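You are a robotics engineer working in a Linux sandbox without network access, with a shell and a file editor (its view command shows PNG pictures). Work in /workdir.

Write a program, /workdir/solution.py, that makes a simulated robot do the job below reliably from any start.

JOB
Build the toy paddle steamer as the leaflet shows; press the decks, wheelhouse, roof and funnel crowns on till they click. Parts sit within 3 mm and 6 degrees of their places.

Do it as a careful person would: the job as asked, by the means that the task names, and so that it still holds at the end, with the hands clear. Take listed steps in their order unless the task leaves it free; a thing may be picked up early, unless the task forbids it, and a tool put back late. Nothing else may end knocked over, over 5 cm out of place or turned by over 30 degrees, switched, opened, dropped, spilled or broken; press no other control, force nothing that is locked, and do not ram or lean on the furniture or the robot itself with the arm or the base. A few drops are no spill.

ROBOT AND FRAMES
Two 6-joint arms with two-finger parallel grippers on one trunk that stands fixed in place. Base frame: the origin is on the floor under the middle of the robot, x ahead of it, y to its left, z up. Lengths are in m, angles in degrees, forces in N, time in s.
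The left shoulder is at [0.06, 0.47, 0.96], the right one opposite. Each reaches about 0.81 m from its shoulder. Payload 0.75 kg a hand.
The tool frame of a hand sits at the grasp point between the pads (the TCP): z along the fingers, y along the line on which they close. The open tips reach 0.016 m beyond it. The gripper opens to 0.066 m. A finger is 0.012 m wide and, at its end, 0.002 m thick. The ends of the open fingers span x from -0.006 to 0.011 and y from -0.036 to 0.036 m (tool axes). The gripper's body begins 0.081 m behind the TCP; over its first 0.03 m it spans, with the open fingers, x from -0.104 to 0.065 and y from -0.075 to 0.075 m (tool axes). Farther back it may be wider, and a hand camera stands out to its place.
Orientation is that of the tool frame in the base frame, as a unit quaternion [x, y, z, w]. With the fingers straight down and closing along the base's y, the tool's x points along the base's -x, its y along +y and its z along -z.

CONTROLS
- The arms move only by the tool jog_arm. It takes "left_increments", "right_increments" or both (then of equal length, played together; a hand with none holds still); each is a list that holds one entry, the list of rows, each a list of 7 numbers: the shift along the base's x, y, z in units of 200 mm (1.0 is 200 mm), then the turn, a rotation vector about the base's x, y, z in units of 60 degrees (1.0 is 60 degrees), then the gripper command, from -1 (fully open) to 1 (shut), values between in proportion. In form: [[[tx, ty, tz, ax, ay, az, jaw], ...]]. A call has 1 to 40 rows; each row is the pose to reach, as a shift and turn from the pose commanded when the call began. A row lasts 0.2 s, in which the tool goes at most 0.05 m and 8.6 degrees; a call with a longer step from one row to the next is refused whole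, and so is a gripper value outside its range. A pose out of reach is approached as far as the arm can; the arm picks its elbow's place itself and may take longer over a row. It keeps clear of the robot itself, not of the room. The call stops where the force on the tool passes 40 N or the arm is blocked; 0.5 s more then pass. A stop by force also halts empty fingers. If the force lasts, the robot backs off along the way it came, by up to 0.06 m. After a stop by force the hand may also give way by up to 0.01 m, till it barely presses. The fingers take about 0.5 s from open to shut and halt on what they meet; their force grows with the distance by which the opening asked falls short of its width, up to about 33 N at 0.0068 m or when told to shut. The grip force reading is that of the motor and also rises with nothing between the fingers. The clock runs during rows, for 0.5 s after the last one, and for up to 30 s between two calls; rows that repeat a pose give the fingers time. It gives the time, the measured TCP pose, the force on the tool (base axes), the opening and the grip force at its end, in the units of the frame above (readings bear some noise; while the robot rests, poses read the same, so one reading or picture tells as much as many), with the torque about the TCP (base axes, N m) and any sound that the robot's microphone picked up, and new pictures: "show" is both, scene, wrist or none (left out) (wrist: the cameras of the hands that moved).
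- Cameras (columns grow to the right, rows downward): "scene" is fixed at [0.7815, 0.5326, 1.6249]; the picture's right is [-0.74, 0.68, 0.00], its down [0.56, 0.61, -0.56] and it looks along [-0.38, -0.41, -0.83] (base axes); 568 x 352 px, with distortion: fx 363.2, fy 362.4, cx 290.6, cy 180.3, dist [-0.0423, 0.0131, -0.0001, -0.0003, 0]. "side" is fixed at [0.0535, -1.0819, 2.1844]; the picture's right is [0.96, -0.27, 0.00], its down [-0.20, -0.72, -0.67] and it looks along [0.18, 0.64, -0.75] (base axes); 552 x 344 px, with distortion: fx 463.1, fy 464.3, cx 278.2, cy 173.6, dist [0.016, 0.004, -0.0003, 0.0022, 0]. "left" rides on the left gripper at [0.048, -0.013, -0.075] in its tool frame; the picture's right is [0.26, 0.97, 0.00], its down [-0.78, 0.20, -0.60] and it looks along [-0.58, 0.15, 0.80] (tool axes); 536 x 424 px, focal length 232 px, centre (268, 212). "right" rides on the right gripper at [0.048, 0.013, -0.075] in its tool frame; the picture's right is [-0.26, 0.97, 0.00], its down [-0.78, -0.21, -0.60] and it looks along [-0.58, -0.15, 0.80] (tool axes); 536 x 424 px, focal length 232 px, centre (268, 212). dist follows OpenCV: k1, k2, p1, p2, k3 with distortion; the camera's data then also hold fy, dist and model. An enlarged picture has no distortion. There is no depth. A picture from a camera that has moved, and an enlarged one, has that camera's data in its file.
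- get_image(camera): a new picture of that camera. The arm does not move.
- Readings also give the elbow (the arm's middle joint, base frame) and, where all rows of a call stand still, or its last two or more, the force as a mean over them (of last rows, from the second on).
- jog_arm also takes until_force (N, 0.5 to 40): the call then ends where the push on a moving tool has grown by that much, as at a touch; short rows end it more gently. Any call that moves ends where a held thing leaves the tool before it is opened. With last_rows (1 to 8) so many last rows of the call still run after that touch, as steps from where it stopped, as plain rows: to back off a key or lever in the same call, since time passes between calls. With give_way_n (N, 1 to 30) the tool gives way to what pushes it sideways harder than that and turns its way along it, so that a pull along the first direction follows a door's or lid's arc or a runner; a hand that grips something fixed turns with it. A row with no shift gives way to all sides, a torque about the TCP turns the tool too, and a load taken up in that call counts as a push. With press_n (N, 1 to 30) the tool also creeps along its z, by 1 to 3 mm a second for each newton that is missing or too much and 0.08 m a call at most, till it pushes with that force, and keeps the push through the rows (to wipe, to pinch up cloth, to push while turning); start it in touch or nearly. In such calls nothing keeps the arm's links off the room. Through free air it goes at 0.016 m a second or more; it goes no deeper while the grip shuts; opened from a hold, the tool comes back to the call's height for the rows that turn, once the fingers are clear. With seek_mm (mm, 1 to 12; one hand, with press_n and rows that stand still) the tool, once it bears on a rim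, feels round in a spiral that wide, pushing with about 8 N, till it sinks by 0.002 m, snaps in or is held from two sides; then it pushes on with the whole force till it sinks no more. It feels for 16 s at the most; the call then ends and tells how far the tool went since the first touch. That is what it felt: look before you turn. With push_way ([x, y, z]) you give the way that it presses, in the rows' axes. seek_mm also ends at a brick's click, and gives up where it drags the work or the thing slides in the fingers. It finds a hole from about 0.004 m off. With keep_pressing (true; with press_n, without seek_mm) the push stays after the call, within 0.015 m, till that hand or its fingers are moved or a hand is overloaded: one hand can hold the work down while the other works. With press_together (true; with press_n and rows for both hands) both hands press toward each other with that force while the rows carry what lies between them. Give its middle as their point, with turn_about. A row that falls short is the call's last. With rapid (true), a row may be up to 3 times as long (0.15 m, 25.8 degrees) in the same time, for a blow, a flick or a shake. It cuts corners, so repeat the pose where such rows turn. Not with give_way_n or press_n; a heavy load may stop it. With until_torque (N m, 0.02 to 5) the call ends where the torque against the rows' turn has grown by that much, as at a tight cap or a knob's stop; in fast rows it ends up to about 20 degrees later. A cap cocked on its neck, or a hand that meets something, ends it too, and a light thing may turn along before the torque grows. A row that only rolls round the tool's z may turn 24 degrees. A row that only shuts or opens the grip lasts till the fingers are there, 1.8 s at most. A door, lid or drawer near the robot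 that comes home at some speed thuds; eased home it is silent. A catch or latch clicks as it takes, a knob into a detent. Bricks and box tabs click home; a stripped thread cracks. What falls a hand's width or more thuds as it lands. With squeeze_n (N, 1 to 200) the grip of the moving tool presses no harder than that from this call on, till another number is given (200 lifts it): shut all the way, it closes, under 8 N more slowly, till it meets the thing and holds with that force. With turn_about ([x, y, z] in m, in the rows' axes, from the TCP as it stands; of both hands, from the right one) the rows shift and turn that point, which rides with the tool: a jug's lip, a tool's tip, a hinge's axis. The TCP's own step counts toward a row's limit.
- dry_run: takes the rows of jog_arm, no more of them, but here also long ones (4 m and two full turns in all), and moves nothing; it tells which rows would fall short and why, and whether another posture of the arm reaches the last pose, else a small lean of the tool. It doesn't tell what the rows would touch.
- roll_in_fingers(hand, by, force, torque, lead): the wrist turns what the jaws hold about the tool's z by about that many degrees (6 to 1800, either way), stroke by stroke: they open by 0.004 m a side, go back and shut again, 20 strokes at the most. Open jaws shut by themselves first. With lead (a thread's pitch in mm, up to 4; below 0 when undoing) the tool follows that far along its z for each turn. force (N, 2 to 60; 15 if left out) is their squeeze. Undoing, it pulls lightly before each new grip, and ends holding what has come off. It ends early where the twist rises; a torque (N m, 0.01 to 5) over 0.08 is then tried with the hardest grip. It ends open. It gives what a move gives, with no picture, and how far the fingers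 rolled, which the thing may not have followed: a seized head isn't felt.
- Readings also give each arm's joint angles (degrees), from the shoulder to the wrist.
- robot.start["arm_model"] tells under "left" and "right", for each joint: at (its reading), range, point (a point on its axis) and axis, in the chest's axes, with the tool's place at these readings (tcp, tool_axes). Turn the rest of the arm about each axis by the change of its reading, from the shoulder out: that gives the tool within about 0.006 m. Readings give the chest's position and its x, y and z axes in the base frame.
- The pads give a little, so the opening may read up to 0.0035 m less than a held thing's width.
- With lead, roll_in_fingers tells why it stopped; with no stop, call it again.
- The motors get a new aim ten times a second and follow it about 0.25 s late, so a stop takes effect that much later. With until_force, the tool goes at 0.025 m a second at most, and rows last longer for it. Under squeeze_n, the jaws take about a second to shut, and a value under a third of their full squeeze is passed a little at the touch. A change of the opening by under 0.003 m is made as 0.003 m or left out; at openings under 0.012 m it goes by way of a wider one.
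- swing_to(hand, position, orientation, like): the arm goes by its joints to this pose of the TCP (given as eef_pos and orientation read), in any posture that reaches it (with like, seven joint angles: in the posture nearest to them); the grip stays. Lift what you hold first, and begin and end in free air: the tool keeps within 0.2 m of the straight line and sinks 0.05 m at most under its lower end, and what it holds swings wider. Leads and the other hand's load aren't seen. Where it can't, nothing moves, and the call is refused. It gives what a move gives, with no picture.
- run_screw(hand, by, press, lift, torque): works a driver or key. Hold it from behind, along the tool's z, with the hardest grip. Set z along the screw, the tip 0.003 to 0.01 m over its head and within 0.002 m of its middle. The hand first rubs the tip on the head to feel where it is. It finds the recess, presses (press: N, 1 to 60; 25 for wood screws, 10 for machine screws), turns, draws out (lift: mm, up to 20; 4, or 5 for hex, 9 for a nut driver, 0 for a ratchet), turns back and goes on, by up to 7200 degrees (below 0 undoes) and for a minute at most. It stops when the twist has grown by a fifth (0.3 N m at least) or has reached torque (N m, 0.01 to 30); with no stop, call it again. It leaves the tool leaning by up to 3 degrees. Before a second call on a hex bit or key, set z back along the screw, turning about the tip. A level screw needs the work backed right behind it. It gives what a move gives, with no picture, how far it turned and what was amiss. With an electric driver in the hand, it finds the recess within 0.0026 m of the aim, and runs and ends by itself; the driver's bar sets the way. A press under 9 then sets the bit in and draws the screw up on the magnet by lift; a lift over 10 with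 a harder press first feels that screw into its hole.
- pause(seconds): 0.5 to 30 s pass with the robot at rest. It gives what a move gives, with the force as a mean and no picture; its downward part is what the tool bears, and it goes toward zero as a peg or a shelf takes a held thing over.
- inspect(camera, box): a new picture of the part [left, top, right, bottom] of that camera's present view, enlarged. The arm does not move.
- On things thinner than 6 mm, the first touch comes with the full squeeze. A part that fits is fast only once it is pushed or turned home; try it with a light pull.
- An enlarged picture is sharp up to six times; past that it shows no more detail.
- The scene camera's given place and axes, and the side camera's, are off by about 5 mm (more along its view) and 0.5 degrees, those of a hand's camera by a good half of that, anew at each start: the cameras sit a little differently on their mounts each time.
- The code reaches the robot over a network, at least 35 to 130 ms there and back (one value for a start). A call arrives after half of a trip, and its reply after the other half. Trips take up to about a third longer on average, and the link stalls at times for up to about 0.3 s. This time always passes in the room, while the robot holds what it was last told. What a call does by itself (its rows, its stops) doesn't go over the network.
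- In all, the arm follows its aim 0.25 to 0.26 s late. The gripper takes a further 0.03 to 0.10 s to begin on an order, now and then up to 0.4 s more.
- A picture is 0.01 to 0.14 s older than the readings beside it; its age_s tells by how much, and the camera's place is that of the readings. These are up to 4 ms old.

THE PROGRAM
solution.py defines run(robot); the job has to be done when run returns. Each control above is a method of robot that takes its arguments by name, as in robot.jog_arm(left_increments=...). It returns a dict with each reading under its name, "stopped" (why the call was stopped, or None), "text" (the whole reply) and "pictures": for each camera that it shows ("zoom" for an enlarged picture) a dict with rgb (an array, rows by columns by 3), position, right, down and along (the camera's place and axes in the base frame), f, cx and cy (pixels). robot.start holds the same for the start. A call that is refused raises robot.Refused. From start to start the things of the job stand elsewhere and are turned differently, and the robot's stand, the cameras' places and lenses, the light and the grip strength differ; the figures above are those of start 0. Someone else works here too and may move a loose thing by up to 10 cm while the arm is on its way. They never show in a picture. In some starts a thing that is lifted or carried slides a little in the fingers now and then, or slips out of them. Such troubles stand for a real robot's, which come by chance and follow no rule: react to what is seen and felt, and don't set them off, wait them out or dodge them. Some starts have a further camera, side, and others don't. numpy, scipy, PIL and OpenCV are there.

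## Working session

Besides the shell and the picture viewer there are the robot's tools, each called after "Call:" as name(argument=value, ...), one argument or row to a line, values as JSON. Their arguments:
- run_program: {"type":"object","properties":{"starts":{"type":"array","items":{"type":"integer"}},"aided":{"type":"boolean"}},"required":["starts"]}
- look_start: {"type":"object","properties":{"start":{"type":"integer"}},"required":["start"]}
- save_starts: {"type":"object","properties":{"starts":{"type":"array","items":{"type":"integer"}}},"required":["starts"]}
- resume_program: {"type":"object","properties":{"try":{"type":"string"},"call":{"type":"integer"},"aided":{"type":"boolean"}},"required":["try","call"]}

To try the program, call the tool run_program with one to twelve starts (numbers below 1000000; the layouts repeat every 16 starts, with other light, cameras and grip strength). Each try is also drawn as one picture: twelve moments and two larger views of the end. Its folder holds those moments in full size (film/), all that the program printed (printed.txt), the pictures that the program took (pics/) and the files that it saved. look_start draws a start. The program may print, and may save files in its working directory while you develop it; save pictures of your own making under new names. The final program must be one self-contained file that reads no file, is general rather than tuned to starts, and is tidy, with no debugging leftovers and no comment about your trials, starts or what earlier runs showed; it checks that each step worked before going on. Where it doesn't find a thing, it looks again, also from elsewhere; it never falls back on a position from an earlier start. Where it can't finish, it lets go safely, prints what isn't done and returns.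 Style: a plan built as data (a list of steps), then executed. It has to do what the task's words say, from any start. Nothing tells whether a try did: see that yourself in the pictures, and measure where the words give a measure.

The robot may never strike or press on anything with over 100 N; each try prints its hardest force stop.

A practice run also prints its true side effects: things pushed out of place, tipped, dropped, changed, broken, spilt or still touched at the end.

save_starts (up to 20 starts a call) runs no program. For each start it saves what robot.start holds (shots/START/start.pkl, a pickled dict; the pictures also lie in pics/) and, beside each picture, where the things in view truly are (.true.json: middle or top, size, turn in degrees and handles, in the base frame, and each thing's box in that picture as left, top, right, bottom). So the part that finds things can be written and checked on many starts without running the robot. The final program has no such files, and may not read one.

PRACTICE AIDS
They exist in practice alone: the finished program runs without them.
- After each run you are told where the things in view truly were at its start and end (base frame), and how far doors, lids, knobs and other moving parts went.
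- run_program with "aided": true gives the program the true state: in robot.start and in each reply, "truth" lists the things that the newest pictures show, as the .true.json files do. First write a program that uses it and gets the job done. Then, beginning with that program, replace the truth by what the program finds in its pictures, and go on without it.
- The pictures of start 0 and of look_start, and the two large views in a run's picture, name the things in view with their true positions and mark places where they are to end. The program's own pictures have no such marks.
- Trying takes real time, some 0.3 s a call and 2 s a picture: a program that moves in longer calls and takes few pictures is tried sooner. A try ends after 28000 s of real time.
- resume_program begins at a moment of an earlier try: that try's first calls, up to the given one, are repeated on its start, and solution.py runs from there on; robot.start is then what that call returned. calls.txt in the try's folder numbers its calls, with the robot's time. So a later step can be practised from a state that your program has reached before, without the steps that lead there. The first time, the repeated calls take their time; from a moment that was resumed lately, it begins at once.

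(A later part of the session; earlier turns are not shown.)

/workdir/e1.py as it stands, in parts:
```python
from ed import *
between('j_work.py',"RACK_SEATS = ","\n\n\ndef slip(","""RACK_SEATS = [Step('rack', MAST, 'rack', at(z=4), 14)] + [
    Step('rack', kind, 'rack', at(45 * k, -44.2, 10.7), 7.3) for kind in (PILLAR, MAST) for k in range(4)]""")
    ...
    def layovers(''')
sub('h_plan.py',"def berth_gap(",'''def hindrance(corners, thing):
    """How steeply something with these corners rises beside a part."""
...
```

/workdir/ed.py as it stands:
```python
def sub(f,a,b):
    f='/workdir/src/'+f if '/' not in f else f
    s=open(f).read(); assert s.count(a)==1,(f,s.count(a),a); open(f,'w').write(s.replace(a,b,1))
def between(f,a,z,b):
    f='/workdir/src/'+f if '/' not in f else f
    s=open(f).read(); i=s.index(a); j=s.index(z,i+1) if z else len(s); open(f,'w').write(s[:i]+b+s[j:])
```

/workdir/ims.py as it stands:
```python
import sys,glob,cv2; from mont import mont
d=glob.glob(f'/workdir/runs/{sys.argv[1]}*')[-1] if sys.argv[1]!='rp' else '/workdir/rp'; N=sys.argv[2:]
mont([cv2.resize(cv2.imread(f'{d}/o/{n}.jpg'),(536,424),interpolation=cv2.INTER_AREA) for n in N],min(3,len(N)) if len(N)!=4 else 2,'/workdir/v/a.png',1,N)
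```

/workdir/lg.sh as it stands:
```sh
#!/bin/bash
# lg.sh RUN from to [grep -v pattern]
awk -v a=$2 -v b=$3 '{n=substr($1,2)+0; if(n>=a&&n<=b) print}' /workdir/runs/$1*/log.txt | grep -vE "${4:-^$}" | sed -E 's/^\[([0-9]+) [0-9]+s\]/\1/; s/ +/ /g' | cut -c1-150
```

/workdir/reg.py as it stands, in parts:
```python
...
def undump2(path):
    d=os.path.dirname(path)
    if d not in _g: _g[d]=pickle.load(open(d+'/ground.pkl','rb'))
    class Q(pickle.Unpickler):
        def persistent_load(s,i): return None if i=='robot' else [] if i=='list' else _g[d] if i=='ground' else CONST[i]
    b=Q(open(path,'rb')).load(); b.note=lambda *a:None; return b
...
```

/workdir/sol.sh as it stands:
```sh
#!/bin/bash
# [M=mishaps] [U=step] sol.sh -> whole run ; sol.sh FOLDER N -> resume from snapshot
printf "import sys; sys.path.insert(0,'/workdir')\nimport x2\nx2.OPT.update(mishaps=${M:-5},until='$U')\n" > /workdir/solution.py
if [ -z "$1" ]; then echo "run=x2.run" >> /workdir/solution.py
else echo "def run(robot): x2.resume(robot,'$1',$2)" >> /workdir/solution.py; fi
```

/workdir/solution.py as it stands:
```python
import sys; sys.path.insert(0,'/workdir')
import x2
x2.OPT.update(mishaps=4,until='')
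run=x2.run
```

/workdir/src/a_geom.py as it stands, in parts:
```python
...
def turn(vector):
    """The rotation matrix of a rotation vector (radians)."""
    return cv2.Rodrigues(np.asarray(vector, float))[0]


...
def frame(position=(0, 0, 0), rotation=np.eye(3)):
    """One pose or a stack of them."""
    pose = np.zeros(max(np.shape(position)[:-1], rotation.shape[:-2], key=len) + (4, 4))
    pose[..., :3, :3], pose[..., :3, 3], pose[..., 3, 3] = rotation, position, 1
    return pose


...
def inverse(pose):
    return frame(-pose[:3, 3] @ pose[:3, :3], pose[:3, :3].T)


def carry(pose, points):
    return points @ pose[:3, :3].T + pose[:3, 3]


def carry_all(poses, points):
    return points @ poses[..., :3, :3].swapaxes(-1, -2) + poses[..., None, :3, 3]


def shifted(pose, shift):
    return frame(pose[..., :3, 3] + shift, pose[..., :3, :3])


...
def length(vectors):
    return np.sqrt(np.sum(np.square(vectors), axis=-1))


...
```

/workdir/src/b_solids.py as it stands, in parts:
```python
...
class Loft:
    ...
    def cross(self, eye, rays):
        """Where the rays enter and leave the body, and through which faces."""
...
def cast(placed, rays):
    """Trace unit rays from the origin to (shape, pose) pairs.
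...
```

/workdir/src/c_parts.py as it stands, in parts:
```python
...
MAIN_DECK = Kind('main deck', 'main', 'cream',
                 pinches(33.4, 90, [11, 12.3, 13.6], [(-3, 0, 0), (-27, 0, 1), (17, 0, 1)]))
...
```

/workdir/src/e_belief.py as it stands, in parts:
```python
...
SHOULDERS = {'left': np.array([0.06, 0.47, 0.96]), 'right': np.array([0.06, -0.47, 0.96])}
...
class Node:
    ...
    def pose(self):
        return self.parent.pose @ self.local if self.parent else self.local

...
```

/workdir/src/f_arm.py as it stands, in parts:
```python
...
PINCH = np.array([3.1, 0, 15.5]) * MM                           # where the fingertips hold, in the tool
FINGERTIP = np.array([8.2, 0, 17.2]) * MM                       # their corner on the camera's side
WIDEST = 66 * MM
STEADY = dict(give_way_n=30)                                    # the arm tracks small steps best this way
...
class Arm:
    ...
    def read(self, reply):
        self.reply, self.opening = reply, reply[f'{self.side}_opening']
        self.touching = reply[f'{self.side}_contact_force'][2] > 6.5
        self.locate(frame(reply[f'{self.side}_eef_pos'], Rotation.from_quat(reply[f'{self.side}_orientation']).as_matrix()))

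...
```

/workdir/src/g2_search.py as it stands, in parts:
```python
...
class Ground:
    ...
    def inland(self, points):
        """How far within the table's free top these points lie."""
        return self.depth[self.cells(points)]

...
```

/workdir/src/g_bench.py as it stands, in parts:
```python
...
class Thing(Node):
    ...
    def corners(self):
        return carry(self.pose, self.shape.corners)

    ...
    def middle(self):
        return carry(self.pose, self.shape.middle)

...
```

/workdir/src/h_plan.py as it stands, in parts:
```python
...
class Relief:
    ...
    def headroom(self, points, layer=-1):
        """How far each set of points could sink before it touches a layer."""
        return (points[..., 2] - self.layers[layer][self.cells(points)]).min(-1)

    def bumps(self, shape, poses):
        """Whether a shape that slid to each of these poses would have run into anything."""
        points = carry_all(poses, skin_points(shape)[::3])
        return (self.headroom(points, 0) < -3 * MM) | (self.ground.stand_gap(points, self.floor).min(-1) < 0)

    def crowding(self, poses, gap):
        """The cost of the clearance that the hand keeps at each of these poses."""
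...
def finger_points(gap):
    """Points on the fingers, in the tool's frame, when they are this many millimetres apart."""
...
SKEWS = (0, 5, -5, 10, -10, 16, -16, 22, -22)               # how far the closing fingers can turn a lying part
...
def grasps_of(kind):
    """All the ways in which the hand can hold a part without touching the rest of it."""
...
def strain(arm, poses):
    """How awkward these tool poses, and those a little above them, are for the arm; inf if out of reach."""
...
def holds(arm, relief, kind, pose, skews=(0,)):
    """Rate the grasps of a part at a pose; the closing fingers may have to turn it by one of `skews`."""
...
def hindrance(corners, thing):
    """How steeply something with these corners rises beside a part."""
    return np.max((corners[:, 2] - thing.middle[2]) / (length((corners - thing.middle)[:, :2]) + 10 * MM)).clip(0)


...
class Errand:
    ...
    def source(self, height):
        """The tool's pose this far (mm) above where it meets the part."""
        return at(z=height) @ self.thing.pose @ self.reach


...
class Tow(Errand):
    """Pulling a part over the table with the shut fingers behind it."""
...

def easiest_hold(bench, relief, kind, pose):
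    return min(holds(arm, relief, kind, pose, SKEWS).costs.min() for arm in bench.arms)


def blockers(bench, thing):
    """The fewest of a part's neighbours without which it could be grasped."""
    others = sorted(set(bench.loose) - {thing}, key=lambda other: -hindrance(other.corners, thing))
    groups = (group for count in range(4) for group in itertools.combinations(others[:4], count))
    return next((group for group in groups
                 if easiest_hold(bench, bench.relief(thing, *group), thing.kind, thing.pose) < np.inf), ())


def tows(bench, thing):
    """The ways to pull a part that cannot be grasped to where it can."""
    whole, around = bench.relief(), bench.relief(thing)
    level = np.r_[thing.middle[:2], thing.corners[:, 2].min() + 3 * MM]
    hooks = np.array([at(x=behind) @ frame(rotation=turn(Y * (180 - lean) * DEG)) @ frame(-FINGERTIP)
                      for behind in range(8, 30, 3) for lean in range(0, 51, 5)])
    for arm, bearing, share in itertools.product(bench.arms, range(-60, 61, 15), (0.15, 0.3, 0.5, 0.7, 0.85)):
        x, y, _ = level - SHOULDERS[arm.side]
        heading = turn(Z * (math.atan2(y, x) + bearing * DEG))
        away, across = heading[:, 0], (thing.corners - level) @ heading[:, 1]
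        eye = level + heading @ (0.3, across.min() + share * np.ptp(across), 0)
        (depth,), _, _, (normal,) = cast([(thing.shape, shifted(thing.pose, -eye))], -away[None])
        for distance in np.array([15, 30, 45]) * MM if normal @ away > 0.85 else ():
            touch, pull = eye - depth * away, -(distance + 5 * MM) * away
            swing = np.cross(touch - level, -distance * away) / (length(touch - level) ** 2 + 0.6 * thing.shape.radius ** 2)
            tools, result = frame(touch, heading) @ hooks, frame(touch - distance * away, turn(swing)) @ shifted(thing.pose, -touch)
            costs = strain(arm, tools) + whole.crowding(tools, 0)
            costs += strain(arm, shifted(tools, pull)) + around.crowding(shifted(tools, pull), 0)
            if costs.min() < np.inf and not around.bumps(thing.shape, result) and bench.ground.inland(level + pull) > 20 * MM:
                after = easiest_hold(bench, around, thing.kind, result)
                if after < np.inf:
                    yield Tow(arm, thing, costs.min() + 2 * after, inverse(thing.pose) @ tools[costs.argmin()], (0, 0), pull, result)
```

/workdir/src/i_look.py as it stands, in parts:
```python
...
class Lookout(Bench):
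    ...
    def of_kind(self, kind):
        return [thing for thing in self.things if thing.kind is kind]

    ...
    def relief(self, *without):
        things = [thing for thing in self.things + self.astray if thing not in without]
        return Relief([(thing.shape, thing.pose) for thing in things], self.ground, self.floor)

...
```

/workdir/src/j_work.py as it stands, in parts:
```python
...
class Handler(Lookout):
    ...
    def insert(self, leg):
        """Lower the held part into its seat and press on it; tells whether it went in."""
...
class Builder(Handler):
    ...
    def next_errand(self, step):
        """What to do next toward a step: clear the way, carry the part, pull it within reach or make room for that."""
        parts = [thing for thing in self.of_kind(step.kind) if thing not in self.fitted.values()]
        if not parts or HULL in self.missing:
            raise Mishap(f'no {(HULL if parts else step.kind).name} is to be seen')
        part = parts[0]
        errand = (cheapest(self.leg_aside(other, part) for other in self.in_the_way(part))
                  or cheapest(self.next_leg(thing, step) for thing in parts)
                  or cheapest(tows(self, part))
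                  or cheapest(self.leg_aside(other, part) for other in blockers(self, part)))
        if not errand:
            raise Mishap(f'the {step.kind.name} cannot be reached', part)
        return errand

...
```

View /workdir/v/a.png

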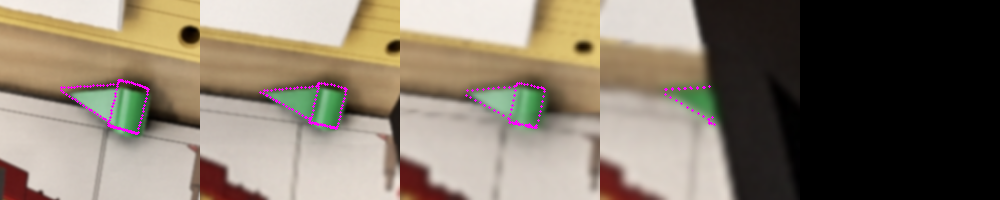

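```bash
cd /workdir && cat > t38.py <<'EOF'
from reg import *
for snap in ('042_start20/s/251','038_start42/s/L300'):
  b=undump2(f'runs/{snap}.pkl'); thing=b.of_kind(MAIN_DECK)[0]; arm=b.arms[0]; print(snap)
  around=b.relief(thing); nomast=b.relief(thing,*b.of_kind(MAST)); G=grasps_of(MAIN_DECK); square=(thing.pose@G.poses@frame(PINCH))[:,0]
  for roll in (0,4,7):
    row=[]
    for skew in (0,-10,-16,-22,-28,-34):
        best=[]
        for rel in (None,nomast,around):
            c=[]
            for sg in (1,-1):
                R=turn(Z*skew*DEG)@square[:,:3,:3]; R=Rotation.from_rotvec(np.cross(R[:,:,1],Z)*sg*roll*DEG).as_matrix()@R
                T=frame(square[:,:3,3],R)@frame(-PINCH); c.append((strain(arm,T)+(rel.crowding(T,(.0334+.012*math.sin(abs(skew*DEG)))/math.cos(skew*DEG)+.008) if rel else 0)).min())
            best.append('%.0f'%min(c))
        row.append('/'.join(best))
    print(roll,row)
  whole=b.relief(); level = np.r_[thing.middle[:2], thing.corners[:, 2].min() + 3 * MM]
  for spin in range(0,360,45):
    hooks = np.array([at(x=behind) @ frame(rotation=turn(Y * (180 - lean) * DEG)@turn(Z*spin*DEG)) @ frame(-PINCH) for behind in range(8, 30, 3) for lean in range(0, 51, 5)])
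    hooks=shifted(hooks,-Z*carry_all(hooks,finger_points(0))[...,2].min(1)[:,None]); out=[]
    for bearing, share in itertools.product(range(-60, 61, 15), (0.15, 0.3, 0.5, 0.7, 0.85,.93)):
        x, y, _ = level - SHOULDERS[arm.side]
        heading = turn(Z * (math.atan2(y, x) + bearing * DEG)); away, across = heading[:, 0], (thing.corners - level) @ heading[:, 1]
        eye = level + heading @ (0.3, across.min() + share * np.ptp(across), 0)
        (depth,), _, _, (normal,) = cast([(thing.shape, shifted(thing.pose, -eye))], -away[None])
        for distance in np.array([15, 30]) * MM if normal @ away > 0.85 else ():
            touch, pull = eye - depth * away, -(distance + 5 * MM) * away
            swing = np.cross(touch - level, -distance * away) / (length(touch - level) ** 2 + 0.6 * thing.shape.radius ** 2)
            tools, result = frame(touch, heading) @ hooks, frame(touch - distance * away, turn(swing)) @ shifted(thing.pose, -touch)
            c=strain(arm, tools)+ whole.crowding(tools, 0)+strain(arm, shifted(tools, pull)) + around.crowding(shifted(tools, pull), 0)
            if c.min()<99: out.append('%d,%.2f,%d:%.0f>%.0f'%(bearing,share,distance/MM,c.min(),easiest_hold(b,around,thing.kind,result)))
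    print(spin,len(out),out[:5])
EOF
python t38.py
```

```text
042_start20/s/251
0 ['inf/inf/inf', 'inf/inf/inf', 'inf/inf/inf', 'inf/inf/inf', 'inf/inf/inf', 'inf/inf/inf']
4 ['inf/inf/inf', 'inf/inf/inf', 'inf/inf/inf', 'inf/inf/inf', 'inf/inf/inf', 'inf/inf/inf']
7 ['inf/inf/inf', 'inf/inf/inf', 'inf/inf/inf', 'inf/inf/inf', 'inf/inf/inf', 'inf/inf/inf']
0 0 []
45 0 []
90 0 []
135 0 []
180 0 []
225 0 []
270 0 []
315 0 []
038_start42/s/L300
0 ['inf/inf/inf', 'inf/inf/inf', 'inf/inf/inf', 'inf/inf/inf', 'inf/inf/inf', 'inf/inf/inf']
4 ['inf/inf/inf', 'inf/inf/inf', 'inf/inf/inf', 'inf/inf/inf', 'inf/inf/inf', 'inf/inf/inf']
7 ['inf/inf/inf', 'inf/inf/inf', 'inf/inf/inf', 'inf/inf/inf', 'inf/inf/inf', 'inf/inf/inf']
0 17 ['0,0.70,15:10>11', '0,0.70,30:11>5', '0,0.85,15:8>11', '0,0.85,30:8>5', '0,0.93,15:7>11']
45 16 ['0,0.70,15:12>11', '0,0.70,30:12>5', '0,0.85,15:8>11', '0,0.85,30:8>5', '0,0.93,15:7>11']
90 15 ['0,0.70,15:15>11', '0,0.85,15:9>11', '0,0.85,30:9>5', '0,0.93,15:7>11', '0,0.93,30:7>6']
135 11 ['0,0.85,15:8>11', '0,0.85,30:9>5', '0,0.93,15:8>11', '0,0.93,30:7>6', '15,0.85,15:8>11']
180 6 ['0,0.93,15:12>11', '15,0.85,15:10>11', '15,0.85,30:10>6', '15,0.93,15:10>11', '15,0.93,30:10>6']
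225 15 ['0,0.70,15:13>11', '0,0.70,30:13>5', '0,0.85,15:9>11', '0,0.85,30:8>5', '0,0.93,15:8>11']
270 17 ['0,0.70,15:14>11', '0,0.70,30:15>5', '0,0.85,15:9>11', '0,0.85,30:9>5', '0,0.93,15:7>11']
315 18 ['0,0.70,15:10>11', '0,0.70,30:10>5', '0,0.85,15:8>11', '0,0.85,30:8>5', '0,0.93,15:8>11']
```

```bash
cd /workdir && sed -i 's/for skew in (0,-10,-16,-22,-28,-34)/for skew in (0,10,16,22,28,34)/; s/whole=b.relief();/whole=b.relief(*b.of_kind(MAST)); around=nomast;/; s/range(0,360,45)/(0,)/' t38.py && python t38.py
```

```text
042_start20/s/251
0 ['inf/inf/inf', 'inf/inf/inf', 'inf/inf/inf', 'inf/inf/inf', '4/4/inf', '3/3/3']
4 ['inf/inf/inf', 'inf/inf/inf', 'inf/inf/inf', '4/4/inf', '3/3/4', '3/3/3']
7 ['inf/inf/inf', 'inf/inf/inf', 'inf/inf/inf', '3/3/inf', '3/3/3', '2/3/3']
0 13 ['0,0.70,15:22>14', '0,0.85,15:12>14', '0,0.85,30:13>9', '0,0.93,15:8>15', '0,0.93,30:8>9']
038_start42/s/L300
0 ['inf/inf/inf', 'inf/inf/inf', 'inf/inf/inf', '4/4/4', '3/3/3', '3/3/3']
4 ['inf/inf/inf', 'inf/inf/inf', '4/4/4', '3/3/3', '3/3/3', '2/2/2']
7 ['inf/inf/inf', '4/4/4', '3/3/3', '3/3/3', '2/2/2', '2/2/2']
0 17 ['0,0.70,15:10>11', '0,0.70,30:11>5', '0,0.85,15:8>11', '0,0.85,30:8>5', '0,0.93,15:7>11']
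```

```bash
cd /workdir && cat > /tmp/e.py <<'EOF'
import sys; sys.path.insert(0,'/workdir')
from ed import *
between('h_plan.py',"def easiest_hold",None,'''def easiest_hold(bench, relief, kind, pose):
    return min(holds(arm, relief, kind, pose, SKEWS).costs.min() for arm in bench.arms)


@functools.cache
def hooks():
    """Poses of the shut fingers from which they can pull on a point at the origin, against the x axis."""
    turns = [turn(turn(Z * way * DEG) @ Y * -lean * DEG) @ turn(Z * spin * DEG) @ turn(Y * math.pi)
             for lean in range(6, 50, 7) for way in range(-40, 41, 20) for spin in range(-90, 91, 45)]
    poses = frame(rotation=np.array(turns)) @ frame(-PINCH)
    poses = shifted(poses, np.outer(carry_all(poses, finger_points(0))[..., 2].min(1), -Z))
    return np.concatenate([at(x=behind) @ poses for behind in range(10, 32, 4)])


def tows(bench, thing, ignored=()):
    """The ways to pull a part that cannot be grasped to where it can."""
    def rate(relief, tools):
        rows = np.isfinite(costs)
        costs[rows] += relief.crowding(tools[rows], 0)

    whole, around = bench.relief(*ignored), bench.relief(thing, *ignored)
    level = np.r_[thing.middle[:2], thing.corners[:, 2].min() + 3 * MM]
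    for arm, bearing, share in itertools.product(bench.arms, range(-60, 61, 15), (0.12, 0.3, 0.5, 0.7, 0.88)):
        x, y, _ = level - SHOULDERS[arm.side]
        heading = turn(Z * (math.atan2(y, x) + bearing * DEG))
        away, across = heading[:, 0], (thing.corners - level) @ heading[:, 1]
        eye = level + heading @ (0.3, across.min() + share * np.ptp(across), 0)
        (depth,), _, _, (normal,) = cast([(thing.shape, shifted(thing.pose, -eye))], -away[None])
        for distance in np.array([15, 30, 45]) * MM if normal @ away > 0.85 else ():
            touch, pull = eye - depth * away, -(distance + 5 * MM) * away
            swing = np.cross(touch - level, -away) / (length(touch - level) ** 2 + 0.6 * thing.shape.radius ** 2)
            result = frame(touch - distance * away, turn(distance * swing)) @ shifted(thing.pose, -touch)
            if around.bumps(thing.shape, result) or bench.ground.inland(level + pull) < 20 * MM:
                break
            tools = frame(touch, heading) @ hooks()
            costs = strain(arm, tools) + strain(arm, shifted(tools, pull)) + 2 * abs(tools[:, :3, 1] @ away)
            rate(whole, tools)
            rate(around, shifted(tools, pull))
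            cost = costs.min() < np.inf and costs.min() + 2 * easiest_hold(bench, around, thing.kind, result)
            if 0 < cost < np.inf:
                yield Tow(arm, thing, cost, inverse(thing.pose) @ tools[costs.argmin()], (0, 0), pull, result)


def blocker(bench, thing):
    """A neighbour that has to go before a part can be grasped or pulled, if there is one."""
    others = sorted(set(bench.loose) - {thing}, key=lambda other: -hindrance(other.corners, thing))[:4]
    for count in range(len(others) + 1):
        gone = others[:count]
        if easiest_hold(bench, bench.relief(thing, *gone), thing.kind, thing.pose) < np.inf or any(tows(bench, thing, gone)):
            return gone[-1:]
    return []
''')
sub('j_work.py',"blockers(self, part)","blocker(self, part)")
sub('f_arm.py',"FINGERTIP = np.array([8.2, 0, 17.2]) * MM                       # their corner on the camera's side\n","")
import re
for f in ('x2.py','dry.py'): s=open(f).read().replace('FINGERTIP','PINCH'); open(f,'w').write(s)
EOF
python /tmp/e.py; cat > t36.py <<'EOF'
from reg import *
for snap in ('042_start20/s/251','038_start36/s/L1655'):
  if not os.path.exists(f'runs/{snap}.pkl'): continue
  b=undump2(f'runs/{snap}.pkl'); thing=b.of_kind(MAIN_DECK)[0]; t0=time.time()
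  for t in sorted(tows(b,thing),key=lambda t:t.cost)[:4]: print('%.1f'%t.cost,t.pull,carry(t.reach,PINCH),t.source(0)[:3,1],t.source(0)[:3,2])
  print(time.time()-t0)
EOF
python t36.py; python dry.py 4 -v | cut -c1-140 | grep -A12 TOW
```

```text
0.9966022968292236
LEG TOW main deck left 18.0 [-0.04  0.02 -0.  ] [-57.  42.   7.] 34
TOW 18.000914237278494 [-0.04  0.02 -0.  ] [-0.06  0.04  0.01] 34.00000000000002
LEG main deck -> main deck left cost 18.6 tilt 25/25 skew 0 pinch [-27.   0.  14.] spare [16. 10.] [0.62 0.19] [0.41 0.02] real 20 cpu 20 rs
LEG paddle wheel -> paddle wheel right cost 19.0 tilt 13/33 skew 0 pinch [12. -5.  0.] spare [16. 16.] [ 0.41 -0.6 ] [0.42 0.1 ] real 20 cpu
LEG saloon -> saloon left cost 6.5 tilt 10/10 skew 0 pinch [ 0.  0. 13.] spare [16. 16.] [0.49 0.31] [ 0.4  -0.01] real 20 cpu 21 rss 242
LEG pillar -> aft port pillar left cost 5.6 tilt 5/5 skew 0 pinch [-0.  0. 23.] spare [16. 16.] [0.4  0.17] [0.43 0.05] real 21 cpu 21 rss 2
LEG pillar -> aft starboard pillar left cost 5.4 tilt 5/5 skew 0 pinch [-0. -0. 23.] spare [16. 16.] [0.52 0.23] [0.39 0.05] real 21 cpu 22 
LEG pillar -> forward port pillar right cost 5.9 tilt 5/5 skew 0 pinch [ 0.  0. 23.] spare [16. 16.] [ 0.46 -0.04] [ 0.41 -0.07] real 22 cpu
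LEG pillar -> forward starboard pillar left cost 8.5 tilt 15/15 skew 0 pinch [-0.  0. 23.] spare [16. 16.] [0.51 0.05] [ 0.37 -0.06] real 22
LEG upper deck -> upper deck right cost 8.0 tilt 15/15 skew 0 pinch [-3.  0. 11.] spare [16. 16.] [ 0.56 -0.44] [ 0.4 -0. ] real 25 cpu 25 r
LEG funnel -> aft funnel right cost 7.1 tilt 15/15 skew 0 pinch [-0.  0. 30.] spare [16. 16.] [ 0.54 -0.29] [0.41 0.03] real 25 cpu 25 rss 2
LEG funnel -> forward funnel right cost 8.3 tilt 10/10 skew 0 pinch [-0.  0. 30.] spare [16. 16.] [ 0.59 -0.28] [ 0.4  -0.01] real 25 cpu 25
LEG wheelhouse -> wheelhouse right cost 5.5 tilt 5/5 skew 0 pinch [ 0.  0. 12.] spare [16. 16.] [ 0.49 -0.48] [ 0.4  -0.04] real 25 cpu 26 r
LEG crown -> aft crown right cost 7.5 tilt 15/15 skew 0 pinch [-0.  0.  5.] spare [16. 16.] [ 0.39 -0.33] [0.41 0.03] real 26 cpu 26 rss 242
```

```bash
cd /workdir && cat > t36.py <<'EOF'
from reg import *
b=undump2('runs/042_start20/s/251.pkl'); thing=b.of_kind(MAIN_DECK)[0]; bench=b; arm=b.arms[0]
whole, around = bench.relief(), bench.relief(thing)
level = np.r_[thing.middle[:2], thing.corners[:, 2].min() + 3 * MM]; print(level,b.floor)
for bearing, share in itertools.product((0,15,30), (0.7, 0.88,.95)):
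    x, y, _ = level - SHOULDERS[arm.side]
    heading = turn(Z * (math.atan2(y, x) + bearing * DEG))
    away, across = heading[:, 0], (thing.corners - level) @ heading[:, 1]
    eye = level + heading @ (0.3, across.min() + share * np.ptp(across), 0)
    (depth,), _, _, (normal,) = cast([(thing.shape, shifted(thing.pose, -eye))], -away[None])
    touch, pull = eye - depth * away, -(.02) * away
    tools=frame(touch, heading) @ hooks(); s=strain(arm,tools)<99; T=tools[s]
    c1=whole.crowding(T,0)<99; c2=around.crowding(shifted(T,pull),0)<99
    print(bearing,share,touch,'%.2f'%(normal@away),s.sum(),c1.sum(),c2.sum(),(c1&c2).sum(),(whole.headroom(carry_all(T,HAND_BODY))>0).sum(),(around.headroom(carry_all(shifted(T,pull),HAND_BODY))>0).sum())
EOF
python t36.py
```

```text
[0.645 0.146 0.732] 0.7292303086366316
0 0.7 [0.678 0.17  0.732] 0.94 59 0 0 0 2 0
0 0.88 [0.684 0.202 0.732] 0.94 106 18 3 3 21 3
0 0.95 [0.686 0.215 0.732] 0.94 116 38 4 4 40 4
15 0.7 [0.679 0.173 0.732] 1.00 34 0 0 0 1 0
15 0.88 [0.684 0.204 0.732] 1.00 94 16 0 0 17 0
15 0.95 [0.686 0.216 0.732] 1.00 120 31 5 4 32 5
30 0.7 [0.68  0.182 0.732] 0.99 78 0 0 0 12 0
30 0.88 [0.685 0.213 0.732] 0.99 150 45 0 0 45 0
30 0.95 [0.68  0.226 0.732] 0.17 196 56 4 4 61 4
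```

```bash
cd /workdir && M=3 ./sol.sh 042_start20 220
```

```text
(no output)
```

Call:
resume_program(
  try="042_start20",
  call=220,
)

```text
start 20: the program ran to its end; ended at 1201 s after 785 calls; force stops 0; side effects: none; picture: runs/043_start20/film.png
truly, at the start (base frame, m): boat hull middle [0.567, -0.097, 0.755], turned -100.0 degrees; ballast bar middle [0.417, 0.06, 0.738], turned -124.0 degrees; clockwork motor middle [0.42, 0.255, 0.741], turned -32.0 degrees; paddle wheel middle [0.425, -0.098, 0.754], turned -98.0 degrees; deck pillar middle [0.394, 0.173, 0.751], turned 171.0 degrees; deck pillar middle [0.508, 0.048, 0.751], turned -148.0 degrees; deck pillar middle [0.427, 0.001, 0.751], turned 26.0 degrees; deck pillar middle [0.455, -0.043, 0.751], turned -110.0 degrees; boat funnel middle [0.589, -0.278, 0.753], turned 164.0 degrees; boat funnel middle [0.534, -0.287, 0.753], turned 77.0 degrees; boat saloon middle [0.479, 0.309, 0.743], turned 172.0 degrees; boat mast middle [0.556, 0.232, 0.782], turned -94.0 degrees; boat flag middle [0.705, 0.172, 0.737], turned 93.0 degrees; life ring middle [0.548, 0.102, 0.76], turned -94.0 degrees; main deck middle [0.641, 0.147, 0.739], turned -99.0 degrees; funnel crown middle [0.354, -0.438, 0.737], turned -143.0 degrees
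truly, at the end (base frame, m): boat hull middle [0.396, -0.16, 0.755], turned 101.0 degrees; ballast bar middle [0.389, -0.129, 0.742], turned -79.0 degrees; clockwork motor middle [0.406, -0.215, 0.745], turned -79.0 degrees; paddle wheel middle [0.418, -0.282, 0.758], turned 101.0 degrees; deck pillar middle [0.367, -0.116, 0.78], turned -134.0 degrees; deck pillar middle [0.405, -0.109, 0.78], turned -91.0 degrees; deck pillar middle [0.39, -0.232, 0.78], turned 125.0 degrees; boat funnel middle [0.398, -0.173, 0.822], turned -82.0 degrees; boat funnel middle [0.405, -0.206, 0.822], turned -44.0 degrees; boat saloon middle [0.398, -0.17, 0.779], turned 101.0 degrees; boat mast middle [0.378, -0.07, 0.8], turned -130.0 degrees; boat flag middle [0.381, -0.082, 0.838], turned 101.0 degrees; life ring middle [0.373, -0.044, 0.771], turned -119.0 degrees; main deck middle [0.397, -0.165, 0.767], turned 101.0 degrees; funnel crown middle [0.398, -0.173, 0.844], turned 24.0 degrees; funnel crown middle [0.405, -0.206, 0.844], turned 120.0 degrees
```

```bash
cd /workdir; grep -E "LEG|MISHAP|hunt" runs/043*/log.txt | sed -E 's/ real .*//; s/ +/ /g' | cut -c1-140
```

```text
[220 0s] LEG ballast -> ballast right cost 21.2 tilt 20/20 skew 0 pinch [0. 0. 9.] spare [16. 10.] [0.42 0.06] [ 0.39 -0.13]
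[249 280s] LEG mast -> table left cost 25.1 tilt 60/31 skew 0 pinch [ 0. 0. 58.] spare [16. 6.] [0.56 0.25] [0.45 0.22]
[273 319s] LEG TOW main deck left 18.1 [-0.044 0.024 -0. ] [-57. 42. 7.] 34
[284 334s] LEG main deck -> table left cost 33.2 tilt 35/35 skew 0 pinch [-27. 0. 14.] spare [16. 16.] [0.62 0.19] [ 0.51 -0.03]
[307 357s] LEG main deck -> main deck right cost 11.1 tilt 15/15 skew 0 pinch [-3. 0. 12.] spare [16. 10.] [ 0.51 -0.06] [ 0.4 -0.16]
[353 412s] LEG paddle wheel -> paddle wheel right cost 8.3 tilt 2/3 skew 0 pinch [12. 5. 0.] spare [16. 16.] [ 0.45 -0.62] [ 0.42 -0.28]
[384 448s] LEG saloon -> table left cost 17.3 tilt 5/5 skew 0 pinch [ 0. -0. 13.] spare [16. 16.] [0.49 0.31] [0.42 0.07]
[409 477s] LEG saloon -> saloon right cost 8.5 tilt 20/20 skew 0 pinch [ 0. -0. 13.] spare [16. 16.] [0.41 0.06] [ 0.4 -0.17]
[443 517s] LEG pillar -> aft port pillar right cost 5.8 tilt 5/5 skew 0 pinch [ 0. 0. 23.] spare [16. 16.] [ 0.46 -0.04] [ 0.39 -0.23]
[475 554s] LEG pillar -> aft starboard pillar right cost 6.2 tilt 10/10 skew 0 pinch [-0. 0. 23.] spare [16. 16.] [0.43 0. ] [ 0.43 -0.22]
[510 593s] LEG pillar -> forward port pillar left cost 10.4 tilt 25/25 skew 0 pinch [ 0. -0. 23.] spare [16. 16.] [0.4 0.18] [ 0.37 -0.11]
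[544 631s] LEG pillar -> forward starboard pillar right cost 12.9 tilt 30/30 skew 0 pinch [ 0. 0. 23.] spare [16. 16.] [0.51 0.04] [ 0.41 -0
[577 668s] LEG upper deck -> upper deck right cost 7.5 tilt 5/5 skew 0 pinch [-3. 0. 11.] spare [16. 16.] [ 0.56 -0.44] [ 0.41 -0.17]
[614 718s] LEG funnel -> aft funnel right cost 5.3 tilt 5/5 skew 0 pinch [ 0. 0. 30.] spare [16. 16.] [ 0.54 -0.29] [ 0.41 -0.21]
[647 752s] LEG funnel -> forward funnel right cost 7.7 tilt 5/5 skew 0 pinch [ 0. 0. 30.] spare [16. 16.] [ 0.59 -0.28] [ 0.41 -0.18]
[685 801s] LEG wheelhouse -> wheelhouse right cost 5.4 tilt 5/5 skew 0 pinch [ 0. -0. 12.] spare [16. 16.] [ 0.49 -0.48] [ 0.4 -0.13]
[715 834s] LEG crown -> aft crown right cost 5.8 tilt 5/5 skew 0 pinch [0. 0. 5.] spare [16. 16.] [ 0.38 -0.53] [ 0.41 -0.21]
[745 868s] LEG crown -> forward crown right cost 5.9 tilt 5/5 skew 0 pinch [0. 0. 5.] spare [16. 16.] [ 0.36 -0.44] [ 0.41 -0.17]
[779 911s] LEG roof -> roof right cost 5.3 tilt 5/5 skew 0 pinch [ 0. 0. 13.] spare [16. 16.] [ 0.45 -0.4 ] [ 0.4 -0.14]
[814 954s] LEG mast -> mast left cost 29.2 tilt 31/60 skew 0 pinch [ 0. 0. 58.] spare [ 6. 16.] [0.45 0.22] [ 0.38 -0.06]
[848 996s] LEG life ring -> life ring left cost 8.3 tilt 17/15 skew 0 pinch [ 0. -0. 5.] spare [16. 16.] [0.55 0.1 ] [ 0.38 -0.04]
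[884 1032s] LEG flag -> table left cost 61.5 tilt 52/26 skew 5 pinch [ 0. -0. 9.] spare [11. 16.] [0.69 0.18] [0.42 0.07]
[886 1046s] MISHAP the flag is not where it was
[898 1056s] hunt []
[898 1056s] LEG flag -> table left cost 86.9 tilt 48/16 skew 16 pinch [ 1. -3. 9.] spare [10. 16.] [0.7 0.19] [0.42 0.06]
[903 1076s] MISHAP the flag is not where it was
[919 1086s] hunt []
[919 1086s] LEG flag -> table left cost 77.5 tilt 44/16 skew 0 pinch [1. 3. 9.] spare [16. 16.] [0.7 0.19] [0.42 0.12]
[944 1131s] LEG flag -> table left cost 50.0 tilt 42/50 skew 0 pinch [1. 3. 9.] spare [10. 16.] [0.41 0.12] [0.43 0.08]
[966 1158s] LEG flag -> flag right cost 18.7 tilt 15/15 skew 0 pinch [-17. 0. 8.] spare [16. 16.] [0.42 0.05] [ 0.39 -0.09]
```

```bash
cd /workdir && ./lg.sh 043 884 944 "adopt" | head -50; python ims.py 043 886 900 903 921 $(ls runs/043*/o | sort -n | awk -F. '$1>921&&$1<935{print $1}' | tail -3 | head -2)
```

```text
884 look hull 0.88 d1.4/0.5; life ring 0.78 d0.4/0.7
884 PLACED life ring life ring [0.2 0.2 0.2] [ 0.3 0.5 -0.3]
884 LEG flag -> table left cost 61.5 tilt 52/26 skew 5 pinch [ 0. -0. 9.] spare [11. 16.] [0.69 0.18] [0.42 0.07] real 812 cpu 52 rss 269
886 look flag 0.13 d1.1/0.8
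886 MISHAP the flag is not where it was
898 hunt []
898 LEG flag -> table left cost 86.9 tilt 48/16 skew 16 pinch [ 1. -3. 9.] spare [10. 16.] [0.7 0.19] [0.42 0.06] real 844 cpu 67 rss 281
900 look flag 0.68 d2.3/1.1
901 approach 16 2 [-0.5 -2. 3.5] 
902 approach 16 0.7 [-0.4 -0.6 1.5] 
903 look flag 0.49 d0.4/1.3
903 MISHAP the flag is not where it was
919 hunt []
919 LEG flag -> table left cost 77.5 tilt 44/16 skew 0 pinch [1. 3. 9.] spare [16. 16.] [0.7 0.19] [0.42 0.12] real 880 cpu 85 rss 295
921 look flag 0.82 d1.5/2.3
922 approach 16 2 [-0.7 -2.3 2.5] 
923 approach 16 0.7 [ 0.5 -0.7 1.7] 
924 look flag 0.77 d0.7/1.7
925 approach 10 2 [-0. -0.5 2. ] 
926 approach 0 2 [-0. 0.5 1.8] 
927 approach 0 0.7 [-0.8 0.8 -1.5] 
928 approach 0 0 [ 0.5 -1. 0.2] 
929 approach 0 0 [ 0.3 -0.7 0. ] 
930 look flag 0.71 d0.7/1.1
931 grip 11.9 12.8
933 look flag 0.88 d1.1/1.8
933 inhand [-0.7 -1.3 -0.2 -1.1 2. -0.3]
935 approach 11 2 [0. 0.8 2.6] 
936 look flag 0.91 d0.3/0.9
937 approach 5 2 [ 0.6 -1.3 1.6] 
938 approach 5 0.7 [ 0.3 0. -0.1] 
939 look flag 0.90 d0.1/0.8
940 approach 2 2 [-0.6 0.1 3.1] 
940 mouth [-0.6 0.1 4.6]
941 down 0.0 [-0.5 -0.2 0. ] F [-2.5, 3.1, 1.8] 
944 look flag 0.98 d0.4/1.0
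944 PLACED table flag [-0. 0.1 0. ] [ 0.2 -1. 0. ]
944 LEG flag -> table left cost 50.0 tilt 42/50 skew 0 pinch [1. 3. 9.] spare [10. 16.] [0.41 0.12] [0.43 0.08] real 916 cpu 89 rss 295
```

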